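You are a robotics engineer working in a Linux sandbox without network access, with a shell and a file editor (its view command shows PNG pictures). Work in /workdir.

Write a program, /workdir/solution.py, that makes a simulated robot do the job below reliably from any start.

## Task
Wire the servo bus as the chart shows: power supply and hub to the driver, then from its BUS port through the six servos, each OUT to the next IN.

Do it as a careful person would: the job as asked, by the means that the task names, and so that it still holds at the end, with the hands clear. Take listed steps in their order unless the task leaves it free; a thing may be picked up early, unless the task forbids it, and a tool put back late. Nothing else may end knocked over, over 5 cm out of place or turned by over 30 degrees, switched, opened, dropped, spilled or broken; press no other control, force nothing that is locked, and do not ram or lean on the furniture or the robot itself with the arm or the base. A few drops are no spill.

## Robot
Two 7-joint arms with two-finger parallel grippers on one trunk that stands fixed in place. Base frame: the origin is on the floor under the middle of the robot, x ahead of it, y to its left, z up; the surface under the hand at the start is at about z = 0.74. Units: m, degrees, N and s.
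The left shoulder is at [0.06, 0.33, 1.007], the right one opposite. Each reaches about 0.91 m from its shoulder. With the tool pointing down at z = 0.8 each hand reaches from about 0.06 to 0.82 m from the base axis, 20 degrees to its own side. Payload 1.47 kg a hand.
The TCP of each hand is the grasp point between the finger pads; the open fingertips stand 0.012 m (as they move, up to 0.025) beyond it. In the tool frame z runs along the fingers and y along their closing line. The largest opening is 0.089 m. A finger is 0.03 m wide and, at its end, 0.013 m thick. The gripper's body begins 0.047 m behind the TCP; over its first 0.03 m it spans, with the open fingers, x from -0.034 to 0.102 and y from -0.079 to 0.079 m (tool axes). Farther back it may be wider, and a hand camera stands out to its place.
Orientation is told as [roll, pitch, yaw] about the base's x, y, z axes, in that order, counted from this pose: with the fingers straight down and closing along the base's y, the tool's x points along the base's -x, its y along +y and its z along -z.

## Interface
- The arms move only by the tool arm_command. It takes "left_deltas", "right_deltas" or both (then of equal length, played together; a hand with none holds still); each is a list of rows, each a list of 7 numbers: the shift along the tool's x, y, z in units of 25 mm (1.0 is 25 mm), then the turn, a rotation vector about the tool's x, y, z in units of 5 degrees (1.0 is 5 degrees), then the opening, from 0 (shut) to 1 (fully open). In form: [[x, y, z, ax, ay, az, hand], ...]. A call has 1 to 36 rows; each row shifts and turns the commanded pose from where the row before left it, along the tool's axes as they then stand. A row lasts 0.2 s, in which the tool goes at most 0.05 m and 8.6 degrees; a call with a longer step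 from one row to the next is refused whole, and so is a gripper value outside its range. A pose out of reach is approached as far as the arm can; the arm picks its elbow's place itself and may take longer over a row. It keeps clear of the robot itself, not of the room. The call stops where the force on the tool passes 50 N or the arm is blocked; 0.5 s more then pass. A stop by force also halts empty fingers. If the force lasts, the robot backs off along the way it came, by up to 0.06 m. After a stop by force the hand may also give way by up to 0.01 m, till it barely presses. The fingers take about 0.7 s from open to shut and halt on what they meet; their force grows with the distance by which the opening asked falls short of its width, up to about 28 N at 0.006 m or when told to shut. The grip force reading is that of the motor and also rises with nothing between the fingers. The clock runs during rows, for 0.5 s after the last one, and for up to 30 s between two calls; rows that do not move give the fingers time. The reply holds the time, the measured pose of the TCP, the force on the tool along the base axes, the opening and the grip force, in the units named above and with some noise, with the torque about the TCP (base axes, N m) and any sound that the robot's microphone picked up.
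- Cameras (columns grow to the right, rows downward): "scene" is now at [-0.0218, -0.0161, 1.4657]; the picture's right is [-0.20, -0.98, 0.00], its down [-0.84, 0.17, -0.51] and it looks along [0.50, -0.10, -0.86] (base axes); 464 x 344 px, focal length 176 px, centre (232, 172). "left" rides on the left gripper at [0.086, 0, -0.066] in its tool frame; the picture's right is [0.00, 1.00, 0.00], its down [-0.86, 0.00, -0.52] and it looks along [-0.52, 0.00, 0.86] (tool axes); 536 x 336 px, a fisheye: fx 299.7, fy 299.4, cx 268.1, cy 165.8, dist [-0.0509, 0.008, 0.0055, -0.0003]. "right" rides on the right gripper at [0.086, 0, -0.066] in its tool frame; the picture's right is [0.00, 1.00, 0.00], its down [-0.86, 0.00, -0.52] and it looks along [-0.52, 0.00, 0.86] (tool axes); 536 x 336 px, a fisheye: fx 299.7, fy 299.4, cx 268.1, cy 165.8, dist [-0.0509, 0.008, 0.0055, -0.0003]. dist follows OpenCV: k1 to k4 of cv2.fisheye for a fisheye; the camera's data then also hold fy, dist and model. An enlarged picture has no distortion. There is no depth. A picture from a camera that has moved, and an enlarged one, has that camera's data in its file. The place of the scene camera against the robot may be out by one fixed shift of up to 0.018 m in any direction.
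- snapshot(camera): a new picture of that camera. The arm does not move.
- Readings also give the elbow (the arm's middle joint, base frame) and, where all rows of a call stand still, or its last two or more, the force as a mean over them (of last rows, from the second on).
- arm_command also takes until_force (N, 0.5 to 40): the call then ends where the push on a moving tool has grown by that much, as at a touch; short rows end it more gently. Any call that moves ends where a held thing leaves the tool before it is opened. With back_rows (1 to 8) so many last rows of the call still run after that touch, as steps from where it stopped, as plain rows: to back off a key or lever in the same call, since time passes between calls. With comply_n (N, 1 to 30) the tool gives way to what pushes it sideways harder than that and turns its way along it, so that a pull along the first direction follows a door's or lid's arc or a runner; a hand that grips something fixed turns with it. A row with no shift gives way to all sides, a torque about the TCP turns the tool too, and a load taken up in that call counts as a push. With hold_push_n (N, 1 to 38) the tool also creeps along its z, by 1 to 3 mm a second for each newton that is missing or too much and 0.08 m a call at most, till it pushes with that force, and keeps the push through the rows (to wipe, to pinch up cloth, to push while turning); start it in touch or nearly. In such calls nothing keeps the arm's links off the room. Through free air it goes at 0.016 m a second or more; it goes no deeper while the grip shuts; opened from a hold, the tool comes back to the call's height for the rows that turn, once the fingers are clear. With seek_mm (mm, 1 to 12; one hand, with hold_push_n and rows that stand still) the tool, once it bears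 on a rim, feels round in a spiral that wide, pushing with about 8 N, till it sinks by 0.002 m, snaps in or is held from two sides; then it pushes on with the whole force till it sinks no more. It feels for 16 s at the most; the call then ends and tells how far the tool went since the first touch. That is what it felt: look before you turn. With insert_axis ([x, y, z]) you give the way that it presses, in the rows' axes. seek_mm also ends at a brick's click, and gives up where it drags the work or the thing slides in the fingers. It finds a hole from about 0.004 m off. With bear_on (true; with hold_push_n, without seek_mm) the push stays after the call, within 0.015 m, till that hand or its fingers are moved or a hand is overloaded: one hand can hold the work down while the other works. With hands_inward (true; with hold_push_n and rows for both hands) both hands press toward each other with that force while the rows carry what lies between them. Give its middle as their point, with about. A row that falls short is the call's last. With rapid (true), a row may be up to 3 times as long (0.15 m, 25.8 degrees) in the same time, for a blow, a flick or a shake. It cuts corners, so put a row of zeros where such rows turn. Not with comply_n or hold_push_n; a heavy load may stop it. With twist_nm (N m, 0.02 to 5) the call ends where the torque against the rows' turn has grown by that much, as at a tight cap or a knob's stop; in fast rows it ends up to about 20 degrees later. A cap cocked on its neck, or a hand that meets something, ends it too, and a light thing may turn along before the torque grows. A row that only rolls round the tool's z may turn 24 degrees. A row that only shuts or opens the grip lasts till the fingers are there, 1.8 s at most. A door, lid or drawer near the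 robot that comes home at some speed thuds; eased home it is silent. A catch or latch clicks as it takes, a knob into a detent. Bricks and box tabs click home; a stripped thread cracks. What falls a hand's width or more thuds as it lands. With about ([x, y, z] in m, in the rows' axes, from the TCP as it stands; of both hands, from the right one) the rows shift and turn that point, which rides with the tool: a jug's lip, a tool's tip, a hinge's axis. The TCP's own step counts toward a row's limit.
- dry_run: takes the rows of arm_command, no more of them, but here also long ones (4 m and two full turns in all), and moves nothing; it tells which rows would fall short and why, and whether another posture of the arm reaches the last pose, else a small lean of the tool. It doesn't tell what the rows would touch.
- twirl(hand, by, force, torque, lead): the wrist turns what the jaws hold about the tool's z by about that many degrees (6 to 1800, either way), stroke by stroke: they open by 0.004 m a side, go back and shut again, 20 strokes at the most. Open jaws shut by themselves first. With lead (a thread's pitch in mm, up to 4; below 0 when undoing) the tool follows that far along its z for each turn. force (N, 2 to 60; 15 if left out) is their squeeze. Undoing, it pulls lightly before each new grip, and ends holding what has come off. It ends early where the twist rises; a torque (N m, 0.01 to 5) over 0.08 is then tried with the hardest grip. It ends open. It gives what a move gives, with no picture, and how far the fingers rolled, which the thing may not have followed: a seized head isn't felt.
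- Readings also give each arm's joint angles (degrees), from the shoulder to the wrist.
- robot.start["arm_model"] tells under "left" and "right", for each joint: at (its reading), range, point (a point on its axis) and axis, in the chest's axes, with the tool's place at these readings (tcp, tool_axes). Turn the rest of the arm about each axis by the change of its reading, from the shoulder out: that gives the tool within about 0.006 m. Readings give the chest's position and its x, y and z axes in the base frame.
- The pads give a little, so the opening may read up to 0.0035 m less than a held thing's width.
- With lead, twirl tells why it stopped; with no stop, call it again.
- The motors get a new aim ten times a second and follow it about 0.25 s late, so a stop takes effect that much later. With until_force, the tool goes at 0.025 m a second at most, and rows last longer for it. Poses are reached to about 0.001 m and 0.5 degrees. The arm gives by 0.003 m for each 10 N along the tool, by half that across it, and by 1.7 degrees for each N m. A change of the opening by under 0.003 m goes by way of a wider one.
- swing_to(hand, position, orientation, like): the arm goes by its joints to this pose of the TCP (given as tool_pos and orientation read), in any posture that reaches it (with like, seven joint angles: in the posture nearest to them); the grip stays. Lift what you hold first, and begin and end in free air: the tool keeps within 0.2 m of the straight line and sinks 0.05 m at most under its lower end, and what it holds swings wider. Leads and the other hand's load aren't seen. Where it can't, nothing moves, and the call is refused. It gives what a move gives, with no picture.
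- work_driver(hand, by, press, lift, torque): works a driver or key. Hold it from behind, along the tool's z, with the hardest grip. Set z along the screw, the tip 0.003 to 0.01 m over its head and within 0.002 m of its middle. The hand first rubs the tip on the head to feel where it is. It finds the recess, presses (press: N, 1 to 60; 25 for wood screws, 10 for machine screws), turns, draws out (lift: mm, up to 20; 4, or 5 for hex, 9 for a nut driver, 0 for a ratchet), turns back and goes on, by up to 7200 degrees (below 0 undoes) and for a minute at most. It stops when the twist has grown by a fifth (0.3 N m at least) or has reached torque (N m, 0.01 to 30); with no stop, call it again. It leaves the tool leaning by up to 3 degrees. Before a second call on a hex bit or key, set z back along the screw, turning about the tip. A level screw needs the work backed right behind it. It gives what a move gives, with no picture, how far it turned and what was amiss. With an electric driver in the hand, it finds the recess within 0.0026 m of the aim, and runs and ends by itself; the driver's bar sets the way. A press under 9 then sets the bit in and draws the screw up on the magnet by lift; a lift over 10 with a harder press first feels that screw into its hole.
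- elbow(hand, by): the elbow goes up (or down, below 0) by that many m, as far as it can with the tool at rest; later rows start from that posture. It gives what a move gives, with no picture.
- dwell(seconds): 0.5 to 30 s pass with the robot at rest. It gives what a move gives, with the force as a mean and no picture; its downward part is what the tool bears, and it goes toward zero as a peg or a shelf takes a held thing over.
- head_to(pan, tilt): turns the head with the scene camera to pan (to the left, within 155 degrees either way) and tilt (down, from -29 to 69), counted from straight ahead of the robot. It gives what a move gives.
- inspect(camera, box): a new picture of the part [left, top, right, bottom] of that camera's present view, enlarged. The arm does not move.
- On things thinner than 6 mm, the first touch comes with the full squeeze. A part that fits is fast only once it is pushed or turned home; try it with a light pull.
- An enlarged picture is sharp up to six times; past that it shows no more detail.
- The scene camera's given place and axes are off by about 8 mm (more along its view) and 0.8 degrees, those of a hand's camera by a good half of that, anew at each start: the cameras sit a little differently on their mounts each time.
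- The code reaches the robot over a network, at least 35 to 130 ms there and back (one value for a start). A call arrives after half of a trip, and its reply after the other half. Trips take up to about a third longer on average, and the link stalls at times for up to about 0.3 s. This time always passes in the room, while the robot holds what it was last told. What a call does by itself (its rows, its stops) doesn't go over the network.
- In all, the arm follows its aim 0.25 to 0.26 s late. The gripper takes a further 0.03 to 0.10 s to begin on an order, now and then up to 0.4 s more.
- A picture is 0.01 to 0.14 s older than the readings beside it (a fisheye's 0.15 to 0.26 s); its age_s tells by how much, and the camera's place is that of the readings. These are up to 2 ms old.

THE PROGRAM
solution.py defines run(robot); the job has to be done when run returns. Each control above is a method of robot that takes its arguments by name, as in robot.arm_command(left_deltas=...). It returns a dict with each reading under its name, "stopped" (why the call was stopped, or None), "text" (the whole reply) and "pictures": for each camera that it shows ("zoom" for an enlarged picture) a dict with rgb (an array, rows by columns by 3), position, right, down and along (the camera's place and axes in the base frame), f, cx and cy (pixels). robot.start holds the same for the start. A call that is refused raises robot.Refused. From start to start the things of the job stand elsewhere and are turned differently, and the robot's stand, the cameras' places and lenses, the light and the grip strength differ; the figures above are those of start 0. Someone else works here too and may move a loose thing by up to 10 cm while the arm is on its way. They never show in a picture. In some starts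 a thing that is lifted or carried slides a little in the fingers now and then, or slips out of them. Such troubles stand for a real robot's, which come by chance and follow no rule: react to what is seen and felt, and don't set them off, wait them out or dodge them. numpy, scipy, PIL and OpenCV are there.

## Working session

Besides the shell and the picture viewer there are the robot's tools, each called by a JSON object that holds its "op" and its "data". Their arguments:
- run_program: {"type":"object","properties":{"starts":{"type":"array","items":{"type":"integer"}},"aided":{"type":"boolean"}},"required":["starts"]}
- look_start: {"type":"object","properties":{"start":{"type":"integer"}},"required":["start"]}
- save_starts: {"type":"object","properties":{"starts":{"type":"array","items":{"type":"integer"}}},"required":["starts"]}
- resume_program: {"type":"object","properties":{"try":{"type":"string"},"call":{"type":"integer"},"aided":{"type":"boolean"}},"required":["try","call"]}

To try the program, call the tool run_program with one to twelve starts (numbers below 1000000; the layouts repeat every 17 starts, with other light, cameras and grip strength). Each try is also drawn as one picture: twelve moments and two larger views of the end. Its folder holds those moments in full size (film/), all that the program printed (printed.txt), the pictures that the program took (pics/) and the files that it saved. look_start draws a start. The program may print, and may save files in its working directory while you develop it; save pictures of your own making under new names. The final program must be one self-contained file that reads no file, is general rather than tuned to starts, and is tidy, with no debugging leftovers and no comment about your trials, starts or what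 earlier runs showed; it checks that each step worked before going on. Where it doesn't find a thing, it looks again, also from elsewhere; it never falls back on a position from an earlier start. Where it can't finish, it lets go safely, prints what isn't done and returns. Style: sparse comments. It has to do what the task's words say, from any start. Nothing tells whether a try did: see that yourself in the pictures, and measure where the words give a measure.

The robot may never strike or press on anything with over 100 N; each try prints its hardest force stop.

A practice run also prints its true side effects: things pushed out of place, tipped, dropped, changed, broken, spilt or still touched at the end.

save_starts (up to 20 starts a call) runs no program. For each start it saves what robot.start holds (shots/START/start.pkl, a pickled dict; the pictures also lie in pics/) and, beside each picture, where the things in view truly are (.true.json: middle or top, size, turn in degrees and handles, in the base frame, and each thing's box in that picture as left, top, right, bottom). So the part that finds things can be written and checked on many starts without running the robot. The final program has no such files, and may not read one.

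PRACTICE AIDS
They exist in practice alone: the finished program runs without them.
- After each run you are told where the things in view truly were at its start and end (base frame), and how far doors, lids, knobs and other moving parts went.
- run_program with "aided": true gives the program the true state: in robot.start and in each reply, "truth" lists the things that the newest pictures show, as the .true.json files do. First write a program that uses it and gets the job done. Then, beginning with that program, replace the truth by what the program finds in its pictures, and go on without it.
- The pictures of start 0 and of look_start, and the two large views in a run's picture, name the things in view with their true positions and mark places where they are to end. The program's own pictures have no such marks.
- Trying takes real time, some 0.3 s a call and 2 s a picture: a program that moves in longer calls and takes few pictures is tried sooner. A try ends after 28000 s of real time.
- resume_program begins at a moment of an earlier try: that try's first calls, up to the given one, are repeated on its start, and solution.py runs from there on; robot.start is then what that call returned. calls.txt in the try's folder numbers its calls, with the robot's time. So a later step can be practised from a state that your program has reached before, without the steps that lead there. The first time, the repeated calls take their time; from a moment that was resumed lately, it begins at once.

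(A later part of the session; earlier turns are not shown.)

```bash
cd /workdir; cat src/c_vision.py
```

```text
def ramp(x, low, high):
    return np.clip((x - low) / (high - low), 0, 1).astype(np.float32)


def ring(x, width, height, radius):
    corners = [(1, 1), (-1, 1), (-1, -1), (1, -1)]
    return [[x, sy * (width / 2 - radius) + radius * np.cos(a), sz * (height / 2 - radius) + radius * np.sin(a)]
            for k, (sy, sz) in enumerate(corners) for a in np.radians(90 * k + np.array([0, 30, 60, 90]))]


def disc(x, radius):
    return ring(x, 2 * radius, 2 * radius, radius)


def plug_parts(kind):
    """Nose, body, strain relief and cable stub as convex point sets: x along the plug, from the body's middle."""
    (w, h, r), (length, *nose) = BODIES[kind], NOSES[kind]
    half, edge = BODY_LENGTH / 2, 0.5 * r
    body = [ring(s * (half - edge), w, h, r) + ring(s * half, w - 2 * edge, h - 2 * edge, r - edge) for s in (-1, 1)]
    return [np.array(ring(half, *nose) + ring(half + length, *nose)), np.vstack(body),
            np.array(disc(-half, 0.0041) + disc(-TAIL, 0.0026)), np.array(disc(-TAIL, 0.0018) + disc(-TAIL - 0.005, 0.0018))]


PARTS = {kind: plug_parts(kind) for kind in BODIES}


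class Plug:
    def __init__(self, kind, p, R, score=0.0, port=None):
        self.kind, self.p, self.R, self.score, self.port = kind, np.array(p, float), R, score, port
        self.mate, self.path, self.reverse, self.doubt, self.side = None, None, None, 0.0, 1

    @property
    def yaw(self):
        return float(np.degrees(np.arctan2(self.R[1, 0], self.R[0, 0])))

    @property
    def tilt(self):
        return float(-np.degrees(np.arcsin(self.R[2, 0])))

    @property
    def tip(self):
        return self.point(BODY_LENGTH / 2 + NOSES[self.kind][0])

    @property
    def crossed(self):
        """Whether the cable lies over itself."""
        return bool(self.mate) and np.linalg.norm(self.path[:, None] - self.path, axis=2)[np.triu_indices(len(self.path), 12)].min() < 0.003

    def point(self, ahead):
        return self.p + ahead * self.R[:, 0]

    def lies_as(self, other, within=0.005):
        return np.linalg.norm(self.p - other.p) < within and abs(wrap(self.yaw - other.yaw)) < 12

    def outline(self, picture, spacing=0.0007):
        """Visible edge points in the plug's frame, their outward normals in the picture, and which lie on the silhouette."""
        parts, hulls, found = PARTS[self.kind], [], []
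        for k, part in enumerate(parts):
            uv = picture.project(self.p + part @ self.R.T).astype(np.float32)
            order = cv2.convexHull(uv, returnPoints=False)[:, 0]
            hulls.append(uv[order])
            loop = np.r_[order, order[0]]
            edges = np.diff(uv[loop], axis=0)
            along = np.r_[0, np.cumsum(np.linalg.norm(edges, axis=1))]
            at = np.arange(0, along[-1], spacing * picture.f / np.linalg.norm(self.p - picture.position))
            points = np.stack([np.interp(at, along, c) for c in part[loop].T], -1)
            normals = unit(edges[np.searchsorted(along, at, side="right") - 1, ::-1] * [1, -1])
            found += [(k, point, normal) for point, normal in zip(points, normals) if point[0] > -TAIL - 0.004 and (k or not self.port)]
        eye, keep = (picture.position - self.p) @ self.R[:, 0], []
        for (k, point, normal), (u, v) in zip(found, picture.project(self.p + np.array([f[1] for f in found]) @ self.R.T)):
            within = [j for j, hull in enumerate(hulls) if j != k and cv2.pointPolygonTest(hull, (float(u), float(v)), False) >= 0]
            if not any((eye < parts[min(j, k)][:, 0].min()) == (j > k) for j in within):
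                keep.append((point, normal, not within and k < 3))
        return tuple(map(np.array, zip(*keep)))


def refine(picture, plug, spread, flanks=1.0):
    """Fits the plug's outline to the picture's edges.
    `spread`: likely errors along the line of sight, sideways and across both (m); of roll, tilt and yaw (deg)."""
    sight = unit(plug.p - picture.position)
    side = unit(plug.R[:, 1] - sight * (sight @ plug.R[:, 1]))
    frame = np.c_[sight, side, np.cross(sight, side)]
    prior = np.r_[spread[:3], np.radians(spread[3:])]
    scale = picture.f / np.linalg.norm(plug.p - picture.position)
    colours = log_colours(picture.rgb)
    top = plug.p + np.array([[[x, y, 0.006] for x in np.linspace(-0.008, 0.008, 9)] for y in (-0.003, 0, 0.003)]) @ plug.R.T
    off = colours - np.median(picture.sample(top, colours)[0], axis=(0, 1))
    light = off.mean(2, keepdims=True)
    alike = np.exp(-(light[..., 0] / 0.7) ** 2 - ((off - light) ** 2).sum(2) / (0.45 if plug.kind == "usb" else 0.2) ** 2)
    layers = np.dstack([colours, alike]).astype(np.float32)
    reach = np.r_[prior[:3], prior[3:] * [0.007, 0.012, 0.015]]
    random = np.random.default_rng(0)
    tries = np.vstack([np.zeros(6), 1.2 * random.standard_normal((5000, 6))])

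    def posed(v):
        return plug.p + (v[..., :3] * prior[:3]) @ frame.T, plug.R @ turn(v[..., 3:] * prior[3:])

    for blur, survivors in ((6e-4, 200), (5e-4, 150), (4e-4, 100), (3e-4, 60), (2.5e-4, 30), (2e-4, 15), (2e-4, 8), (2e-4, 8)):
        image = cv2.GaussianBlur(layers, (0, 0), max(0.7, 0.7 * blur * scale))
        points, normals, outer = Plug(plug.kind, *posed(tries[0]), port=plug.port).outline(picture)
        weights = np.where(abs(points[:, 1]) > BODIES[plug.kind][0] / 2 - 0.0004, flanks, 1.0)
        p, R = posed(tries)
        pixels = picture.project(p[:, None] + points @ R.transpose(0, 2, 1)).astype(np.float32)
        step = (max(1.0, blur * scale) * normals).astype(np.float32)
        jump = np.subtract(*(cv2.remap(image, pixels + s, None, cv2.INTER_LINEAR, borderMode=cv2.BORDER_REPLICATE) for s in (-step, step)))
        edge = np.linalg.norm(jump[..., :3], axis=-1)
        fits = (edge / (edge + 0.12) + 0.3 * outer * jump[..., 3]) @ weights / weights.sum()
        order = np.argsort(0.006 * (tries ** 2).sum(1) - fits)[:survivors]
        best = tries[order]
        noise = np.minimum(0.7 * blur / reach, 0.5) * random.standard_normal((1500, 6)) * random.uniform(0.2, 1.5, (1500, 1))
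        tries = np.vstack([best, best[random.integers(0, survivors, 1500)] + noise])
    return Plug(plug.kind, *posed(best[0]), float(fits[order[0]]), plug.port)


def covered(picture, plug):
    """The share of the plug's top that something else hides."""
    width, height, _ = BODIES[plug.kind]
    x, y = np.mgrid[-0.017:0.0091:0.0005, -1:1.01:0.1]
    body = x > -0.0095
    top = np.stack([x, y * np.where(body, width / 2 - 0.0018, 0.0012), np.where(x > -0.011, height / 2, 0.003)], -1)
    colours = picture.sample(plug.p + top @ plug.R.T, log_colours(cv2.GaussianBlur(picture.rgb, (0, 0), 1.0)))[0]
    r, g, b = np.moveaxis(colours - np.median(colours[body], axis=0), -1, 0)
    other = {"power": abs(r - b) > 0.7, "usb": (r - b > 0.9) | (r - b > 0.2) & (b < -0.6), "servo": (abs(r - b) > 0.6) | (g < -1.2)}
    return float(other[plug.kind].mean())


def plug_in_port(picture, seat):
    """The plug that sits in a port, even askew or partly out; None if there is none."""
    best = None
    for yaw, out in ((0, 0), (0, 0.004), (14, 0.002), (-14, 0.002), (28, 0.004), (-28, 0.004)):
        R = euler(0, 0, yaw)
        guess = Plug(seat.kind, seat.point(0.014) - (0.014 + out) * R[:, 0], R, port=seat.port)
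        plug = refine(picture, guess, [0.001, 0.0008 + 0.3 * out, 0.002, 3, 5, 6])
        best = plug if best is None or plug.score > best.score else best
        if best.score > 0.7:
            break
    return best if best.score > 0.52 else None


def colour_maps(colours):
    """How much each pixel looks like each kind's plug and cable, from its log colour against the table's."""
    r, g, b = np.moveaxis(colours, -1, 0)
    blue, red = ramp(b - r, 0.6, 1.1), ramp(r - g, 0.12, 0.38)
    white = ramp(b - r, 0.06, 0.24) * ramp(g, -0.4, -0.15) * (1 - blue)
    black = ramp(1.5 * (b - r) - g, 0.45, 0.85) * ramp(-g, 0.15, 0.4) * (1 - blue) * (1 - red)
    dark = ramp(-g, 0.35, 0.7) * ramp(b - r, -0.15, 0.1) * (1 - blue) * (1 - red)
    return {"servo": (white, red), "usb": (blue, ramp(b - r, 0.45, 0.85)), "power": (black, np.minimum(1.4 * dark, 1))}


class Board:
    """A picture laid flat on the table in front of the rail."""

    def __init__(self, picture, rail, low, high, res, hidden=()):
        self.picture, self.table, self.z, self.res = picture, rail.table, rail.table + 0.006, res
        self.low = np.array(low[:2], float)
        x, y = np.mgrid[low[0]:high[0]:res, low[1]:high[1]:res]
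        self.grid = np.stack([x, y, np.full_like(x, self.z)], -1)
        cover = np.zeros(picture.rgb.shape[:2], np.uint8)
        for points in hidden:
            cv2.fillConvexPoly(cover, cv2.convexHull(picture.project(points).astype(np.int32)), 255)
        self.rgb, seen = picture.sample(self.grid)
        self.seen = seen & (picture.sample(self.grid, cover)[0] == 0)
        colours = log_colours(self.rgb)
        table = self.seen & (x < rail.origin[0] - 0.005)
        warm = table & (colours[..., 0] - colours[..., 2] > 0.15)
        colours -= np.median(colours[warm if warm.sum() > 50 else table | ~table.any()], axis=0)
        wood = (table & (np.ptp(colours, axis=2) < 0.12) & (colours[..., 1] > -0.7)).astype(np.float32)
        shade, share = (cv2.blur(m, (int(0.03 / res),) * 2) for m in (colours[..., 1] * wood, wood))
        self.maps = colour_maps(colours - (shade / (share + 0.02))[..., None])
        rows, cols = (wood.sum(k) > 0.3 * table.sum(k) for k in (1, 0))
        self.floor = np.outer(rows.cumsum(), cols.cumsum() * cols[::-1].cumsum()[::-1]) == 0
        self.on_table = self.seen & ~self.floor & (x < rail.origin[0] + 0.003)
        self.clutter = np.max([self.floor] + [m for pair in self.maps.values() for m in pair], axis=0) * self.seen
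        self.maps["power"] = [m * ~self.floor for m in self.maps["power"]]

    def cells(self, xy):
        return (np.asarray(xy)[..., :2] - self.low) / self.res

    def read(self, image, xy, outside=0.0):
        cells = np.moveaxis(self.cells(xy), -1, 0)
        return map_coordinates(image, cells, order=1, cval=outside, prefilter=False)

    def area(self, image, plug, along, across):
        """The marked area (mm^2) in two strips, one to each side of the plug's axis."""
        x, y = np.mgrid[along[0]:along[1]:0.001, across[0] + 0.00025:across[1]:0.0005]
        spots = np.stack([np.r_[x, x], np.r_[y, -y], 0 * np.r_[x, x]], -1) @ euler(0, 0, plug.yaw).T + plug.p
        return float(self.read(image, spots).sum() * 0.5)

    def beside(self, plug, gap=0.005):
        """How much lies where the fingers would come down."""
        half = BODIES[plug.kind][0] / 2
        return self.area(self.clutter, plug, (-0.023, 0.009), (half + 0.002, half + gap + 0.009))

    def outside(self, outlines):
        """Each cell's distance from these outlines, negative within them."""
        mask = np.ones(self.seen.shape, np.uint8)
        for outline in outlines:
            cv2.fillConvexPoly(mask, cv2.convexHull(self.cells(outline)[:, ::-1].astype(np.int32)), 0)
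        return np.subtract(*(cv2.distanceTransform(m, cv2.DIST_L2, 5).clip(0, 999) for m in (mask, 1 - mask))) * self.res

    def flatten(self, points):
        rays = points - self.picture.position
        return points + rays * (self.z - points[..., 2:]) / rays[..., 2:]

    def stencils(self, plug, size):
        """Weights for the plug's shape and for the stub of cable behind it."""
        def draw(points):
            cells = (self.flatten(plug.p + points @ plug.R.T) - plug.p)[:, 1::-1] / self.res + size
            image = np.zeros((2 * size + 1,) * 2, np.uint8)
            return cv2.fillConvexPoly(image, cv2.convexHull((cells * 16).astype(np.int32)), 1, shift=4)

        def grown(image, by):
            return cv2.dilate(image, cv2.getStructuringElement(cv2.MORPH_ELLIPSE, (2 * round(by / self.res) + 1,) * 2))

        nose, body, cone = map(draw, PARTS[plug.kind][:3])
        stub = draw(np.array(disc(-TAIL - 0.001, 0.001) + disc(-TAIL - 0.011, 0.001)))
        inside = (body | cone | nose if plug.kind == "servo" else body | cone).astype(np.float32)
        border = (grown(body | cone | nose, 0.003) > (body | cone | nose | grown(stub, 0.002))).astype(np.float32)
        return inside / inside.sum() - border / border.sum(), stub.astype(np.float32) / int(stub.sum())

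    def maps_without(self, kind, plugs=()):
        shapes, cables = (m * self.seen for m in self.maps[kind])
        outlines = [self.flatten(p.p + part @ p.R.T) for p in plugs for part in PARTS[kind][:3]]
        return shapes * (self.outside(outlines) > 0), cables

    def match(self, kind, maps, near, span, yaws):
        """The best flat-lying plug within `span` of a place."""
        size, span = int(0.036 / self.res), int(span / self.res)
        middle = np.round(self.cells(near))
        patches = [cv2.getRectSubPix(m, (2 * (size + span) + 1,) * 2, (float(middle[1]), float(middle[0]))) for m in maps]
        centre, best = np.r_[self.low + middle * self.res, self.table + BODIES[kind][1] / 2], None
        for yaw in yaws:
            plug = Plug(kind, centre, euler(0, 0, yaw))
            shape, stub = (cv2.matchTemplate(p, s, cv2.TM_CCORR) for p, s in zip(patches, self.stencils(plug, size)))
            scores = 0.8 * shape + 0.2 * stub
            cell = np.unravel_index(scores.argmax(), scores.shape)
            if best is None or scores[cell] > best.score:
                best = Plug(kind, centre + np.r_[np.array(cell) - span, 0] * self.res, plug.R, float(scores[cell]))
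        return best

    def plugs(self, kind, seated=()):
        """The loose plugs of a kind. A second pass, with the first finds blanked out, gets those that touch them."""
        def fitted(rough, others, back=0):
            return self.match(kind, self.maps_without(kind, others), rough.p, 0.004, rough.yaw + back + np.arange(-8, 9, 2))

        found, plugs, taken = [], [], [self.flatten(s.point(-0.004)) for s in seated]
        for _ in range(2):
            maps = self.maps_without(kind, found)
            blobs = np.subtract(*(cv2.GaussianBlur(maps[0] * self.on_table, (0, 0), size / self.res) for size in (0.004, 0.02)))
            tops = (blobs > 0.3) & (blobs >= cv2.dilate(blobs, np.ones((int(0.012 / self.res),) * 2))) & self.on_table
            cells = sorted(map(tuple, np.argwhere(tops)), key=lambda c: -blobs[c])[:30]
            for rough in sorted((self.match(kind, maps, self.grid[c], 0.009, range(0, 360, 12)) for c in cells), key=lambda p: -p.score):
                if rough.score > 0.4 and all(np.linalg.norm((rough.p - t)[:2]) > 0.0125 for t in taken):
                    found += [plug for plug in [fitted(rough, found)] if plug.score > 0.48]
        for rough in found:
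            plug, reverse = sorted((fitted(rough, [p for p in found if p is not rough], back) for back in (0, 180)), key=lambda p: -p.score)
            plug.reverse = reverse if reverse.score > plug.score - 0.09 else None
            plugs.append(plug)
        return [plug for plug in plugs if plug.score > 0.5]

    def trace(self, plugs, start):
        """Follows the cable from one plug; gives cost and path for each plug that it can end in."""
        ds, bends = 0.004, np.radians([-36, -25, -16, -9, -4, 0, 4, 9, 16, 25, 36])
        cable = cv2.GaussianBlur(self.maps[start.kind][1], (0, 0), 0.0007 / self.res)
        miss = np.where(self.seen, np.minimum(1 - 1.2 * cable, 1 - 0.6 * self.clutter).clip(0), 0.4)
        tails = np.array([self.flatten(p.point(-TAIL))[:2] for p in plugs])
        heads = unit(np.array([self.flatten(p.point(0))[:2] for p in plugs]) - tails)
        me = plugs.index(start)
        paths, cost, bend = tails[me][None, None], np.zeros(1), np.zeros(1)
        angle, ends = np.array([np.arctan2(-heads[me, 1], -heads[me, 0])]), {}
        for step in range(int((CABLES[start.kind] + 0.06) / ds)):
            angles = angle[:, None] + bends
            strides = ds * np.stack([np.cos(angles), np.sin(angles)], -1)
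            places = paths[:, None, -1] + strides
            costs = (cost[:, None] + self.read(miss, places, 0.4) + 0.5 * self.read(miss, places - strides / 2, 0.4)
                     + (bends / 0.7) ** 2 + ((bends - bend[:, None]) / 0.5) ** 2).ravel()
            order = np.argsort(costs)
            keys = np.c_[places.reshape(-1, 2) / 0.0012, angles.ravel() / 0.12].round().astype(np.int64) @ [1 << 40, 1 << 20, 1]
            order = order[np.sort(np.unique(keys[order], return_index=True)[1])][:500]
            parent = order // len(bends)
            paths = np.concatenate([paths[parent], places.reshape(-1, 1, 2)[order]], 1)
            cost, angle, bend = costs[order], angles.ravel()[order], bends[order % len(bends)]
            gaps = np.linalg.norm(paths[:, None, -1] - tails, axis=-1)
            askew = 1 - np.stack([np.cos(angle), np.sin(angle)], -1) @ heads.T
            length = (step + 1) * ds
            if step == 25:
                start.path = paths[0]
            totals = cost[:, None] + (gaps / 0.003) ** 2 + 8 * askew + ((length - CABLES[start.kind]) / 0.014) ** 2
            for k in np.flatnonzero(gaps.min(0) < 0.007):
                i = totals[:, k].argmin()
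                if k != me and totals[i, k] < ends.get(plugs[k], (np.inf,))[0]:
                    ends[plugs[k]] = (float(totals[i, k]), paths[i])
        return ends

    def pair(self, plugs, earlier=()):
        """Sets each plug's mate, path and side, and as doubt how nearly another pairing fits as well.
        Pairs that lie as they did among the `earlier` plugs are favoured."""
        readings = {p: [p] + [p.reverse] * bool(p.reverse) for p in plugs}
        every = [r for p in plugs for r in readings[p]]
        ends, alone = {r: self.trace(every, r) for r in every}, 15.0

        @functools.lru_cache(None)
        def link(first, second):
            options = [(np.inf,)]
            for a, b in itertools.product(readings[first], readings[second]):
                known = max([1 - e.doubt for e in earlier if e.mate and e.lies_as(a) and e.mate.lies_as(b)], default=0)
                extra = 30 * (first.score - a.score + second.score - b.score) - 8 * known
                options += [(ends[x][y][0] + extra, a, b, ends[x][y][1][::way]) for x, y, way in ((a, b, 1), (b, a, -1)) if y in ends[x]]
            return min(options, key=lambda o: o[0])

        @functools.lru_cache(None)
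        def pairings(rest):
            if not rest:
                return [(0.0, ())]
            a, options = rest[0], [(alone + c, pairs) for c, pairs in pairings(rest[1:])]
            for b in rest[1:]:
                if link(a, b)[0] < 2 * alone:
                    options += [(link(a, b)[0] + c, pairs + ((a, b),)) for c, pairs in pairings(tuple(p for p in rest[1:] if p is not b))]
            return sorted(options, key=lambda o: o[0])[:30]

        options = pairings(tuple(plugs))
        for a, b in options[0][1]:
            margin = min([c for c, pairs in options if (a, b) not in pairs], default=np.inf) - options[0][0]
            _, read_a, read_b, path = link(a, b)
            a.p, a.R, b.p, b.R = read_a.p, read_a.R, read_b.p, read_b.R
            steps = np.diff(path, axis=0)
            headings = np.degrees(np.unwrap(np.arctan2(steps[:, 1], steps[:, 0])))
            a.side = 1 if headings[-1] - headings[0] + a.yaw - b.yaw > 0 else -1
            a.mate, a.path, b.mate, b.path, b.side = b, path, a, path[::-1], -a.side
            a.doubt = b.doubt = float(np.exp(-margin / 2))
            note("pair", a.port or a.p[:2] * 1000, a.yaw, b.port or b.p[:2] * 1000, b.yaw, "cost", link(a, b)[0], "len", len(path) * 4 - 4, "margin", margin)  #dbg
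```

```bash
cd /workdir; cat src/a_base.py src/b_rail.py
```

```text
"""Wires the servo bus: finds the rail, calibrates both hand cameras on its ports, then plugs the leads in one by one."""
import functools
import itertools

import cv2
import numpy as np
from scipy.ndimage import map_coordinates
from scipy.optimize import least_squares
from scipy.spatial.transform import Rotation

HANDS = ("left", "right")
SIDE = {"left": 1.0, "right": -1.0}
DOWN = np.diag([-1.0, 1.0, -1.0])
UP = np.array([0.0, 0.0, 1.0])
AHEAD = np.array([1.0, 0.0, 0.0])
FULL_OPEN = 0.089
FINGER_REACH = 0.025
TABLE_GUESS = 0.74
PORT_HEIGHT = 0.0342
FULL_STRETCH = 0.628
# Two postures with the last joint wound either way: for turning the hand outward, and inward.
POSTURES = {1: [30, 0, -15, 115, 0, 70, -150], -1: [-70, -50, 60, 120, 45, 80, 140]}

# Name, kind and offset along the rail from the driver's USB port.
PORTS = {"supply OUT": ("power", 0.185), "hub USB": ("usb", 0.105), "driver DC": ("power", 0.040),
         "driver USB": ("usb", 0.0), "driver BUS": ("servo", -0.040)}
for _k in range(6):
    PORTS[f"servo {_k + 1} IN"] = ("servo", -0.106 - 0.088 * _k)
    PORTS[f"servo {_k + 1} OUT"] = ("servo", -0.134 - 0.088 * _k)
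LINKS = [("supply OUT", "driver DC"), ("hub USB", "driver USB"), ("driver BUS", "servo 1 IN")]
LINKS += [(f"servo {k} OUT", f"servo {k + 1} IN") for k in range(1, 6)]
RIMS = {"power": (0.0072, 0.0072), "usb": (0.0140, 0.0063), "servo": (0.0115, 0.0062)}
# Front (from the devices' faces) and height of the devices, their name plates and the chart.
RAIL_PROFILE = [(0.0, 0.061), (0.025, 0.101), (0.075, 0.27)]

# Plug bodies: width, height, edge radius. Noses: length, width, height, edge radius.
BODIES = {"power": (0.013, 0.013, 0.002), "usb": (0.016, 0.012, 0.001), "servo": (0.013, 0.012, 0.001)}
NOSES = {"power": (0.010, 0.0055, 0.0055, 0.00275), "usb": (0.009, 0.012, 0.0045, 0.0003), "servo": (0.007, 0.0098, 0.0042, 0.0003)}
BODY_LENGTH = 0.022
TAIL = 0.019
CABLES = {"power": 0.280, "usb": 0.286, "servo": 0.212}


class Trouble(Exception):
    pass


def turn(rotvec):
    return Rotation.from_rotvec(rotvec).as_matrix()


def euler(roll, pitch, yaw):
    return Rotation.from_euler("xyz", [roll, pitch, yaw], degrees=True).as_matrix()


def tool_axes(roll=0.0, pitch=0.0, yaw=0.0):
    return euler(roll, pitch, yaw) @ DOWN


def rotvec_of(R):
    return Rotation.from_matrix(R).as_rotvec()


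def angle_of(R):
    return float(np.degrees(np.linalg.norm(rotvec_of(R))))


def unit(v):
    return v / (np.linalg.norm(v, axis=-1, keepdims=True) + 1e-12)


def wrap(deg):
    return (deg + 180.0) % 360.0 - 180.0


class Picture:
    """A picture with its camera; `mount` corrects the camera's seat in the tool frame."""

    def __init__(self, data, tool=None, mount=None):
        self.data, self.tool, self.rgb = data, tool, data.get("rgb")
        self.f = data["f"]
        self.position = np.array(data["position"], float)
        self.axes = np.array([data["right"], data["down"], data["along"]], float).T
        if mount is not None:
            self.position = self.position + tool @ mount[:3]
            self.axes = turn(tool @ mount[3:]) @ self.axes

    def remounted(self, mount):
        return Picture(self.data, self.tool, mount)

    def project(self, points):
        d = self.data
        x, y, z = np.moveaxis((np.asarray(points) - self.position) @ self.axes, -1, 0)
        if d.get("model") != "fisheye":
            z = np.maximum(z, 1e-4)
            return np.stack([d["cx"] + self.f * x / z, d["cy"] + self.f * y / z], -1)
        r = np.hypot(x, y) + 1e-12
        t = np.arctan2(r, z)
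        t = t * np.polyval([*d["dist"][::-1], 1.0], np.minimum(t, 1.3) ** 2) / r
        return np.stack([d["cx"] + self.f * t * x, d["cy"] + d["fy"] * t * y], -1)

    def rays(self, pixels):
        d, pixels = self.data, np.asarray(pixels, float)
        x, y = (pixels[..., 0] - d["cx"]) / self.f, (pixels[..., 1] - d["cy"]) / d.get("fy", self.f)
        if d.get("model") == "fisheye":
            t = r = np.hypot(x, y) + 1e-12
            for _ in range(5):
                t = r / np.polyval([*d["dist"][::-1], 1.0], t ** 2)
            x, y = x * np.tan(t) / r, y * np.tan(t) / r
        return unit(np.stack([x, y, np.ones_like(x)], -1) @ self.axes.T)

    def at_height(self, pixels, z):
        rays = self.rays(pixels)
        return self.position + rays * ((z - self.position[2]) / np.minimum(rays[..., 2:], -1e-3))

    def inside(self, pixels, margin=0):
        rows, cols = self.rgb.shape[:2]
        u, v = pixels[..., 0], pixels[..., 1]
        return (u >= margin) & (u <= cols - 1 - margin) & (v >= margin) & (v <= rows - 1 - margin)

    def sample(self, points, image=None):
        uv = self.project(points).astype(np.float32)
        image = self.rgb if image is None else image
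        return cv2.remap(image, uv[..., 0], uv[..., 1], cv2.INTER_LINEAR, borderMode=cv2.BORDER_REPLICATE), self.inside(uv)


class Rig:
    """The arms and cameras; keeps track of the commanded poses and of what was heard."""

    def __init__(self, robot):
        self.robot, self.state, self.sounds = robot, robot.start, []
        self.aim = {h: self.pose(h) for h in HANDS}
        self.width = {h: min(self.state[h + "_opening"], FULL_OPEN) for h in HANDS}
        self.mount = {h: np.zeros(6) for h in HANDS}
        self.lens, self.shoulder = {}, {}
        for h in HANDS:
            data = {k: v for k, v in robot.start["pictures"][h].items() if k != "rgb"}
            view, (p, R) = Picture(data), self.pose(h)
            self.lens[h] = (data, R.T @ (view.position - p), R.T @ view.axes)
            self.shoulder[h] = np.add(robot.start["chest position"], robot.start["arm_model"][h]["point"][0])

    def pose(self, hand):
        return np.array(self.state[hand + "_tool_pos"]), tool_axes(*self.state[hand + "_orientation"])

    def force(self, hand):
        return np.array(self.state.get(hand + "_mean force", self.state[hand + "_ft_force"]))

    def opening(self, hand):
        return self.state[hand + "_opening"]

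    def call(self, name, **arguments):
        reply = getattr(self.robot, name)(**arguments)
        self.sounds += [line for line in reply["text"].split("\n") if line.startswith("heard")]
        for line in reply["text"].split("\n"):  #dbg
            if line.startswith("heard"): note(line)  #dbg
        if "left_tool_pos" in reply:
            self.state = reply
        return reply

    def heard(self, sound, since=0):
        return any(sound in line for line in self.sounds[since:])

    def stretch(self, hand, p, R):
        """How far the wrist would be from the shoulder."""
        x, y, z = (p - 0.247 * R[:, 2] - self.shoulder[hand]) @ R
        return float(np.hypot(np.hypot(x, y) - 0.076, z))

    def rows(self, hand, stops, step, spin_step=8.0):
        rows, (p, R) = [], self.aim[hand]
        grip = float(np.clip(self.width[hand] / FULL_OPEN, 0, 1))
        for goal, axes in stops:
            spin = rotvec_of(R.T @ axes)
            n = int(max(1, np.ceil(np.linalg.norm(goal - p) / step - 1e-6), np.ceil(np.degrees(np.linalg.norm(spin)) / spin_step)))
            for _ in range(n):
                rows.append([float(x) for x in (*(R.T @ (goal - p) / n / 0.025), *(np.degrees(spin) / n / 5), grip)])
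                R = R @ turn(spin / n)
            p, R = goal, axes
        return rows

    def reaches(self, hand, stops):
        plans = (self.rows(hand, stops, step, 200 * step) for step in (0.05, 0.1, 0.2, 2.0))
        try:
            reply = self.call("dry_run", **{hand + "_deltas": next(rows for rows in plans if len(rows) <= 36)})
        except self.robot.Refused:
            return False
        if "fall short" in reply["text"]: note("dry", reply["text"][:150])  #dbg
        return "fall short" not in reply["text"]

    def follow(self, paths, step=0.04, settle=2, **options):
        """Moves hands through lists of poses. Returns whether they got there."""
        paths = {h: [(np.array(p, float), R) for p, R in stops] for h, stops in paths.items()}
        plans = {h: self.rows(h, stops, step) for h, stops in paths.items()}
        count = max(map(len, plans.values())) + settle
        for rows in plans.values():
            rows += [[0.0] * 6 + [rows[-1][6]]] * (count - len(rows))
        for k in range(0, count, 36):
            if self.call("arm_command", **{h + "_deltas": r[k:k + 36] for h, r in plans.items()}, **options)["stopped"]:
                break
        arrived = not self.state["stopped"]
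        for h, stops in paths.items():
            (p, R), (goal, axes) = self.pose(h), stops[-1]
            note(h, "at", p, self.state[h + "_orientation"], "off", np.round((p - goal) * 1000, 1), "F", self.force(h), "open", self.opening(h), self.state["stopped"] or "")  #dbg
            if self.state["stopped"] or np.linalg.norm(p - goal) > 0.008 or angle_of(R.T @ axes) > 3:
                self.aim[h], arrived = (p, R), False
            elif np.linalg.norm(self.force(h)) > 2.5:
                self.aim[h] = (goal, axes)
            else:
                self.aim[h] = (goal + 0.3 * (p - goal), axes @ turn(0.3 * rotvec_of(axes.T @ R)))
        return arrived

    def move(self, hand, p, R=None, **options):
        return self.follow({hand: [(p, self.aim[hand][1] if R is None else R)]}, **options)

    def shift(self, hand, by, **options):
        return self.move(hand, self.aim[hand][0] + by, **options)

    def grip(self, hand, width):
        self.width[hand] = width
        self.call("arm_command", **{hand + "_deltas": [[0.0] * 6 + [float(width / FULL_OPEN)]] * 2})
        note(hand, "grip", width * 1000, "->", self.opening(hand) * 1000, self.state[hand + "_grasp_force"], "F", self.force(hand))  #dbg

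    def camera(self, hand, pose=None):
        p, R = pose or self.pose(hand)
        data, seat, axes = self.lens[hand]
        right, down, along = (R @ axes).T
        return Picture(dict(data, position=p + R @ seat, right=right, down=down, along=along), R, self.mount[hand])

    def picture(self, data, camera):
        return Picture(data, self.pose(camera)[1], self.mount[camera]) if camera in HANDS else Picture(data)

    def snapshot(self, camera):
        return self.picture(self.call("snapshot", camera=camera)["pictures"][camera], camera)

    def zoom(self, hand, point, half):
        """An enlarged picture of `half` pixels round a point."""
        rows, cols = self.robot.start["pictures"][hand]["rgb"].shape[:2]
        u, v = self.camera(hand).project(point)
        u, v = int(np.clip(u, half, cols - half)), int(np.clip(v, half, rows - half))
        reply = self.call("inspect", camera=hand, box=[u - half, v - half, u + half, v + half])
        return self.picture(reply["pictures"]["zoom"], hand)

    def fingers(self, hand):
        """Corners of the boxes that the fingers fill now."""
        p, R = self.pose(hand)
        return [p + np.array(list(itertools.product(*box))) @ R.T for box in finger_boxes(self.opening(hand), 0.0015)]


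def finger_boxes(width, margin=0.0):
    h, tip = width / 2, FINGER_REACH - 0.013 * (width / FULL_OPEN) ** 3
    right = [((-0.015, 0.015), (h, h + 0.007), (tip - 0.04, tip)),
             ((-0.010, 0.010), (h, h + 0.014), (tip - 0.045, tip - 0.007)),
             ((-0.014, 0.014), (h, h + 0.022), (tip - 0.072, tip - 0.038)),
             ((-0.010, 0.010), (h, h + 0.033), (tip - 0.068, tip - 0.052))]
    boxes = np.array(right + [(x, (-y[1], -y[0]), z) for x, y, z in right])
    return boxes + [-margin, margin]


@functools.lru_cache(None)
def hand_points(width):
    """Points all over the gripper, in the tool frame."""
    body = [((-0.008, 0.008), (-0.085, 0.085), (-0.085, -0.043)), ((-0.028, 0.028), (-0.053, 0.053), (-0.16, -0.047)),
            ((-0.058, -0.02), (-0.02, 0.02), (-0.12, -0.08)), ((0.03, 0.11), (-0.016, 0.016), (-0.12, -0.062))]
    return np.vstack([list(itertools.product(*(np.linspace(a, b, 2 + int((b - a) / 0.01)) for a, b in box)))
                      for box in [*finger_boxes(width), *body]])


def log_colours(rgb):
    return np.log(rgb.astype(np.float32) + 3.0)


def find_driver(picture):
    """The rough place of the driver's USB port, from the driver's teal case."""
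    r, g, b = np.moveaxis(log_colours(cv2.GaussianBlur(picture.rgb, (0, 0), 0.6)), -1, 0)
    teal = (g - r > 0.25) & (b - g < 0.25) & (b - g > -0.3) & (g > 3.8)
    teal = cv2.morphologyEx(teal.astype(np.uint8), cv2.MORPH_CLOSE, np.ones((3, 3), np.uint8))
    _, labels, stats, _ = cv2.connectedComponentsWithStats(teal)
    for k in 1 + np.argsort(-stats[1:, cv2.CC_STAT_AREA])[:3]:
        points = picture.at_height(np.argwhere(labels == k)[:, ::-1], TABLE_GUESS + 0.055)
        low, high = np.percentile(points, [2, 98], axis=0)
        middle = (low + high) / 2
        if 0.09 < high[1] - low[1] < 0.17 and 0.03 < high[0] - low[0] < 0.13 and 0.2 < middle[0] < 1.0:
            return np.array([middle[0] - 0.024, middle[1], TABLE_GUESS + PORT_HEIGHT])
    return None


def rim_template(kind, res):
    w, h = RIMS[kind]
    nz, ny = int((h / 2 + 0.0012) / res), int((w / 2 + 0.0012) / res)
    z, y = np.mgrid[-nz:nz + 1, -ny:ny + 1] * res
    d = np.hypot(y, z) - w / 2 if kind == "power" else np.maximum(abs(y) - w / 2, abs(z) - h / 2)
    d = d / max(0.00036, 1.5 * res)
    return ((1 - d ** 2) * np.exp(-d ** 2 / 2)).astype(np.float32)


def rim_scores(picture, kind, middle, span, res):
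    """How well a port's light rim fits round `middle`, in the plane of the devices' faces."""
    template = rim_template(kind, res)
    nz, ny = (int(span / res) + s // 2 for s in template.shape)
    z, y = np.mgrid[-nz:nz + 1, -ny:ny + 1] * res
    patch, seen = picture.sample(middle - np.stack([0 * y, y, z], -1))
    scores = cv2.matchTemplate(patch.min(2).astype(np.float32), template, cv2.TM_CCOEFF_NORMED)
    unseen = cv2.matchTemplate((~seen).astype(np.float32), np.ones_like(template), cv2.TM_CCORR) > 0.5
    scores[unseen] = 0
    return scores


def peak(scores, res):
    i, j = np.unravel_index(scores[1:-1, 1:-1].argmax(), (scores.shape[0] - 2, scores.shape[1] - 2))
    s = scores[i:i + 3, j:j + 3]
    di, dj = (np.clip((a - c) / min(2 * (a - 2 * b + c), -1e-9), -1, 1) for a, b, c in (s[:, 1], s[1]))
    return -res * np.array([0, j + 1 + dj - scores.shape[1] // 2, i + 1 + di - scores.shape[0] // 2]), float(s[1, 1])


def find_rims(picture, places, span):
    """Pixels of the rims of a group of ports, sought within `span` of their expected places."""
    shift = np.zeros(3)
    if span > 0.004:
        view = unit(np.mean(list(places.values()), 0) - picture.position)
        tries = []
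        for depth in np.arange(-span, span + 1e-6, span / 6):
            total = sum(rim_scores(picture, PORTS[n][0], p + depth * view, span, 3e-4) for n, p in places.items())
            offset, score = peak(total, 3e-4)
            tries.append((score, tuple(offset + depth * view)))
        shift, span = np.array(max(tries)[1]), 0.0015
    found = {}
    for name, place in places.items():
        offset, score = peak(rim_scores(picture, PORTS[name][0], place + shift, span, 1e-4), 1e-4)
        note("rim", name, (shift + offset) * 1000, score)  #dbg
        if score > 0.45:
            found[name] = picture.project(place + shift + offset)
    return found


class Rail:
    """The row of ports, fitted together with the seats of both hand cameras."""

    def __init__(self, rig, guess):
        self.rig, self.guess, self.origin, self.yaw = rig, guess, guess.copy(), 0.0
        self.slack = dict.fromkeys(PORTS, 0.0)
        self.sightings, self.felt = [], None

    @property
    def table(self):
        return self.origin[2] - PORT_HEIGHT if self.felt is None else self.felt

    def clearance(self, p, R, width):
        """The gripper's distance from the devices, their name plates and the chart."""
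        x, _, z = (p + hand_points(width) @ R.T - self.port_at(p[1])).T
        return float(min(np.maximum(front - x, z + PORT_HEIGHT - top).min() for front, top in RAIL_PROFILE))

    def port_at(self, y):
        return self.origin + (y - self.origin[1]) * np.array([-np.tan(self.yaw), 1, 0])

    def port(self, name):
        return self.origin + (PORTS[name][1] + self.slack[name]) * np.array([-np.sin(self.yaw), np.cos(self.yaw), 0])

    def group(self, name):
        device = name.rsplit(" ", 1)[0]
        return [n for n in PORTS if n.rsplit(" ", 1)[0] == device]

    def observe(self, hand, picture, names, span):
        found = find_rims(picture, {n: self.port(n) for n in names}, span)
        if len(found) < min(2, len(names)):
            return False
        self.sightings += [(hand, picture, n, pixel) for n, pixel in found.items()]
        self.fit()
        return True

    def fit(self):
        names = sorted({s[2] for s in self.sightings})
        devices = sorted({n.rsplit(" ", 1)[0] for n in names} - {"driver"})

        def adopt(v):
            self.rig.mount = {"left": v[0:6] * 1e-3, "right": v[6:12] * 1e-3}
            self.origin, self.yaw = self.guess + v[12:15] * 1e-3, v[15] * 1e-3
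            for device, slack in zip(devices, v[16:]):
                self.slack.update(dict.fromkeys([n for n in PORTS if n.startswith(device)], slack * 1e-3))

        def misses(v):
            adopt(v)
            out = [v / np.array([8, 5, 8, 8, 8, 8] * 2 + [20, 20, 5, 2] + [0.4] * len(devices))]
            if self.felt is not None:
                out[0] = np.r_[out[0], (self.origin[2] - PORT_HEIGHT - self.felt) / 0.0003]
            for hand, picture, name, pixel in self.sightings:
                out.append((picture.remounted(self.rig.mount[hand]).project(self.port(name)) - pixel) / picture.f * 2000)
            return np.concatenate(out)

        start = np.r_[self.rig.mount["left"], self.rig.mount["right"], self.origin - self.guess, self.yaw,
                      [self.slack[self.group(d + " ")[0]] for d in devices]] * 1e3
        result = least_squares(misses, start, loss="soft_l1", f_scale=3.0, max_nfev=40)
        adopt(result.x)
        self.misfit = float(np.sqrt(np.mean(result.fun[len(start) + 1:] ** 2)))  #dbg
        note("rail", self.origin * 1000, "yaw", np.degrees(self.yaw), "mounts", result.x[:12], "slack", result.x[16:], "misfit", self.misfit)  #dbg
```

```bash
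cd /workdir; cat lg.sh ev.sh ev2.sh; ls runs | tail -30; ./ev2.sh 027_start151 | cut -c1-200 | head -150
```

```text
#!/bin/bash
# lg.sh run from to : compact log
sed -E 's/\/p[0-9]+ [0-9]+s//; s/ open 0\.0*/ o/; s/ +$//' runs/$1/printed.txt | awk -v a=${2:-0} -v b=${3:-99999} '{n=substr($1,2)+0; if ($1 !~ /^#/ || (n>=a && n<=b)) print}' | cut -c1-${4:-170}
#!/bin/bash
# ev.sh run : event summary
grep -E "===|FAIL|heard|Stopped|Not wired|CRASH|Error|REFUSED|rewound|sought|Trace|File|EASE|HOOKED|pulled|LAND" runs/$1/printed.txt | sed -E 's/\/p[0-9]+ [0-9]+s//; s/([0-9]{2,})\.[0-9]+/\1/g; s/ 74[0-9]\]/]/g; s/([0-9]\.[0-9])[0-9]+/\1/g; s/ trapped False//; s/ tries 0//; s/=== //; s/rewound ([a-z]+ -?1).*/rewound \1/' | cut -c1-${2:-130} | awk '/heard: snap/{printf " SNAP"; next} /rewound/{printf " RW"; next} {printf "\n%s",$0}'; echo
#!/bin/bash
# ev2.sh run : only the unusual events
./ev.sh $1 ${2:-110} | sed 's/ RW//g' | awk '/SNAP$/ && /plug/ && !/tries|trapped/ {n++; next} /plug .*-> \[/ && !/tries|trapped/ {m++; last=$0; next} {if(last!="" && /FAIL|LAND/) print last; last=""; if($0!="") print} END{print "plain snaps", n, "plain moves", m}'
022_start132
022_start133
022_start134
022_start135
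023_start135
024_start135
025_start0
025_start12
025_start16
025_start2
025_start5
025_start7
026_start0
026_start12
026_start16
026_start3
026_start5
026_start9
027_start136
027_start137
027_start138
027_start139
027_start140
027_start141
027_start142
027_start143
027_start144
027_start145
027_start151
027_start152
#96 plug [429 156] -2 -> [369 95]
#102 LAND 0.0
#171 uncross 1
#171 plug [370 82] -102 -> [381 -48]
#178 LAND 0.0
#180 LAND 0.0
#182 LAND 0.0
#184 FAIL take
#189 uncross 2
#189 plug [350 82] -130 -> [369 131]
#197 LAND 0.0
#213 uncross 3
#213 plug [370 89] -88 -> [381 -24]
#220 LAND 0.0
#235 plug [514 98] -44 -> [405 107] trapped True
#236 tow [514 98] -44 at [414 100] 61 by [-25 -135]
#246 plug [471 79] 82 -> hub USB
#252 LAND 0.0
#267 sought [11 -0.1 -1.8] stopped in row 3 (left hand): it sank and bears again, or is held from two sides; t
#273 sought [11 0.3 -2.1] stopped in row 3 (left hand): it sank and bears again, or is held from two sides; th
#279 sought [11 -0.0 -1.8] None
#280 pulled -2.0 stopped in row 3 (left hand): the force on the tool changed by as much as was asked; the comm
#286 plug [476 -20] -26 -> driver USB
#292 LAND 0.0
#296 FAIL take
#300 plug [460 -9.3] -24 -> driver USB
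#306 LAND 0.0
#310 FAIL take
#314 plug [440 2.6] -26 -> driver USB
#320 LAND 0.0
#324 FAIL take
#328 plug [423 12] -30 -> driver USB
#334 LAND 0.0
#338 FAIL take
#342 plug [404 23] -34 -> driver USB
#348 LAND 0.0
#352 FAIL take
#356 plug [387 34] -40 -> driver USB
#362 LAND 0.0
#366 FAIL take
#370 plug [372 47] -44 -> driver USB
#376 LAND 0.0
#380 FAIL take
#384 plug [357 63] -50 -> driver USB
#391 LAND 0.0
#395 FAIL take
#400 plug [346 77] -54 -> driver USB
#407 LAND 0.0
#411 FAIL take
#416 plug [334 94] -62 -> driver USB
#424 LAND 0.0
#428 FAIL take
#434 plug [323 112] -66 -> driver USB
#442 LAND 0.0
#446 FAIL take
#452 plug [315 131] -74 -> driver USB
#460 LAND 0.0
#464 FAIL take
#470 plug [307 150] -80 -> driver USB
#478 LAND 0.0
#482 FAIL take
#488 plug [303 169] -84 -> driver USB
#496 LAND 0.0
#500 FAIL take
#506 plug [301 191] -88 -> driver USB
#514 LAND 0.0
#518 FAIL take
#524 plug [300 212] -94 -> driver USB
#532 LAND 0.0
#536 FAIL take
#542 plug [301 232] -100 -> driver USB
#550 LAND 0.0
#554 FAIL take
#560 plug [303 252] -106 -> driver USB
#568 LAND 0.0
#570 LAND 0.0
#574 FAIL take
#575 Traceback (most recent call last):
  File "solution.py", line 1694, in run
  File "solution.py", line 1676, in wire_all
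  File "solution.py", line 1664, in wire
#582 plug [309 271] -108 -> driver USB
#590 LAND 0.0
#594 FAIL take
#600 plug [314 289] -114 -> driver USB
#608 LAND 0.0
#612 FAIL take
#618 plug [323 307] -114 -> driver USB
#626 LAND 0.0
#630 FAIL take
#636 plug [331 325] -118 -> driver USB
#644 LAND 0.0
#648 FAIL take
#654 plug [340 344] -124 -> driver USB
#662 LAND 0.0
#666 FAIL take
#672 plug [350 359] -130 -> driver USB
#680 LAND 0.0
#684 FAIL take
#690 plug [364 374] -136 -> driver USB
#698 LAND 0.0
#702 FAIL take
#708 plug [378 388] -142 -> driver USB
#716 LAND 0.0
#720 FAIL take
#726 plug [395 404] -114 -> driver USB
#731 FAIL take
#736 plug [395 405] -114 -> driver USB tries 1
#736 plug [418 397] -150 -> [441 299]
#741 FAIL take
#746 plug [394 404] -116 -> driver USB tries 1
#747 tow [394 404] -116 at [423 418] -17 by [-13 -93]
#753 plug [393 401] -118 -> driver USB tries 2
#761 LAND 0.0
#765 FAIL take
#771 plug [405 411] -72 -> driver USB
#776 FAIL take
#781 plug [405 411] -72 -> driver USB tries 1
#784 tow [405 411] -72 at [398 434] -72 by [-12 -100]
#794 plug [405 411] -72 -> driver USB tries 2
#799 FAIL take
#804 plug [405 410] -72 -> driver USB tries 3
#807 tow [405 410] -72 at [394 444] -72 by [-12 -123]
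#817 plug [405 410] -72 -> driver USB tries 4
#822 FAIL take
#827 plug [405 411] -72 -> driver USB tries 5
#830 tow [405 411] -72 at [392 453] -72 by [-12 -124]
#840 plug [405 411] -72 -> driver USB tries 6
#845 FAIL take
#850 plug [405 411] -72 -> driver USB tries 7
#853 tow [405 411] -72 at [398 434] -72 by [-12 -100]
#863 plug [405 411] -72 -> driver USB tries 8
#868 FAIL take
#873 plug [405 411] -72 -> driver USB tries 9
#876 tow [405 411] -72 at [388 464] -72 by [-12 -160]
#886 plug [405 411] -72 -> driver USB tries 10
#891 FAIL take
#896 plug [405 411] -72 -> driver USB tries 11
#899 tow [405 411] -72 at [384 476] -72 by [-24 -208]
#904 Traceback (most recent call last):
  File "solution.py", line 1694, in run
  File "solution.py", line 1676, in wire_all
  File "solution.py", line 1664, in wire
Not wired: hub USB to driver USB.
Not wired: driver BUS to servo 1 IN.
Not wired: servo 1 OUT to servo 2 IN.
Not wired: servo 2 OUT to servo 3 IN.
Not wired: servo 3 OUT to servo 4 IN.
Not wired: servo 4 OUT to servo 5 IN.
Not wired: servo 5 OUT to servo 6 IN.
```

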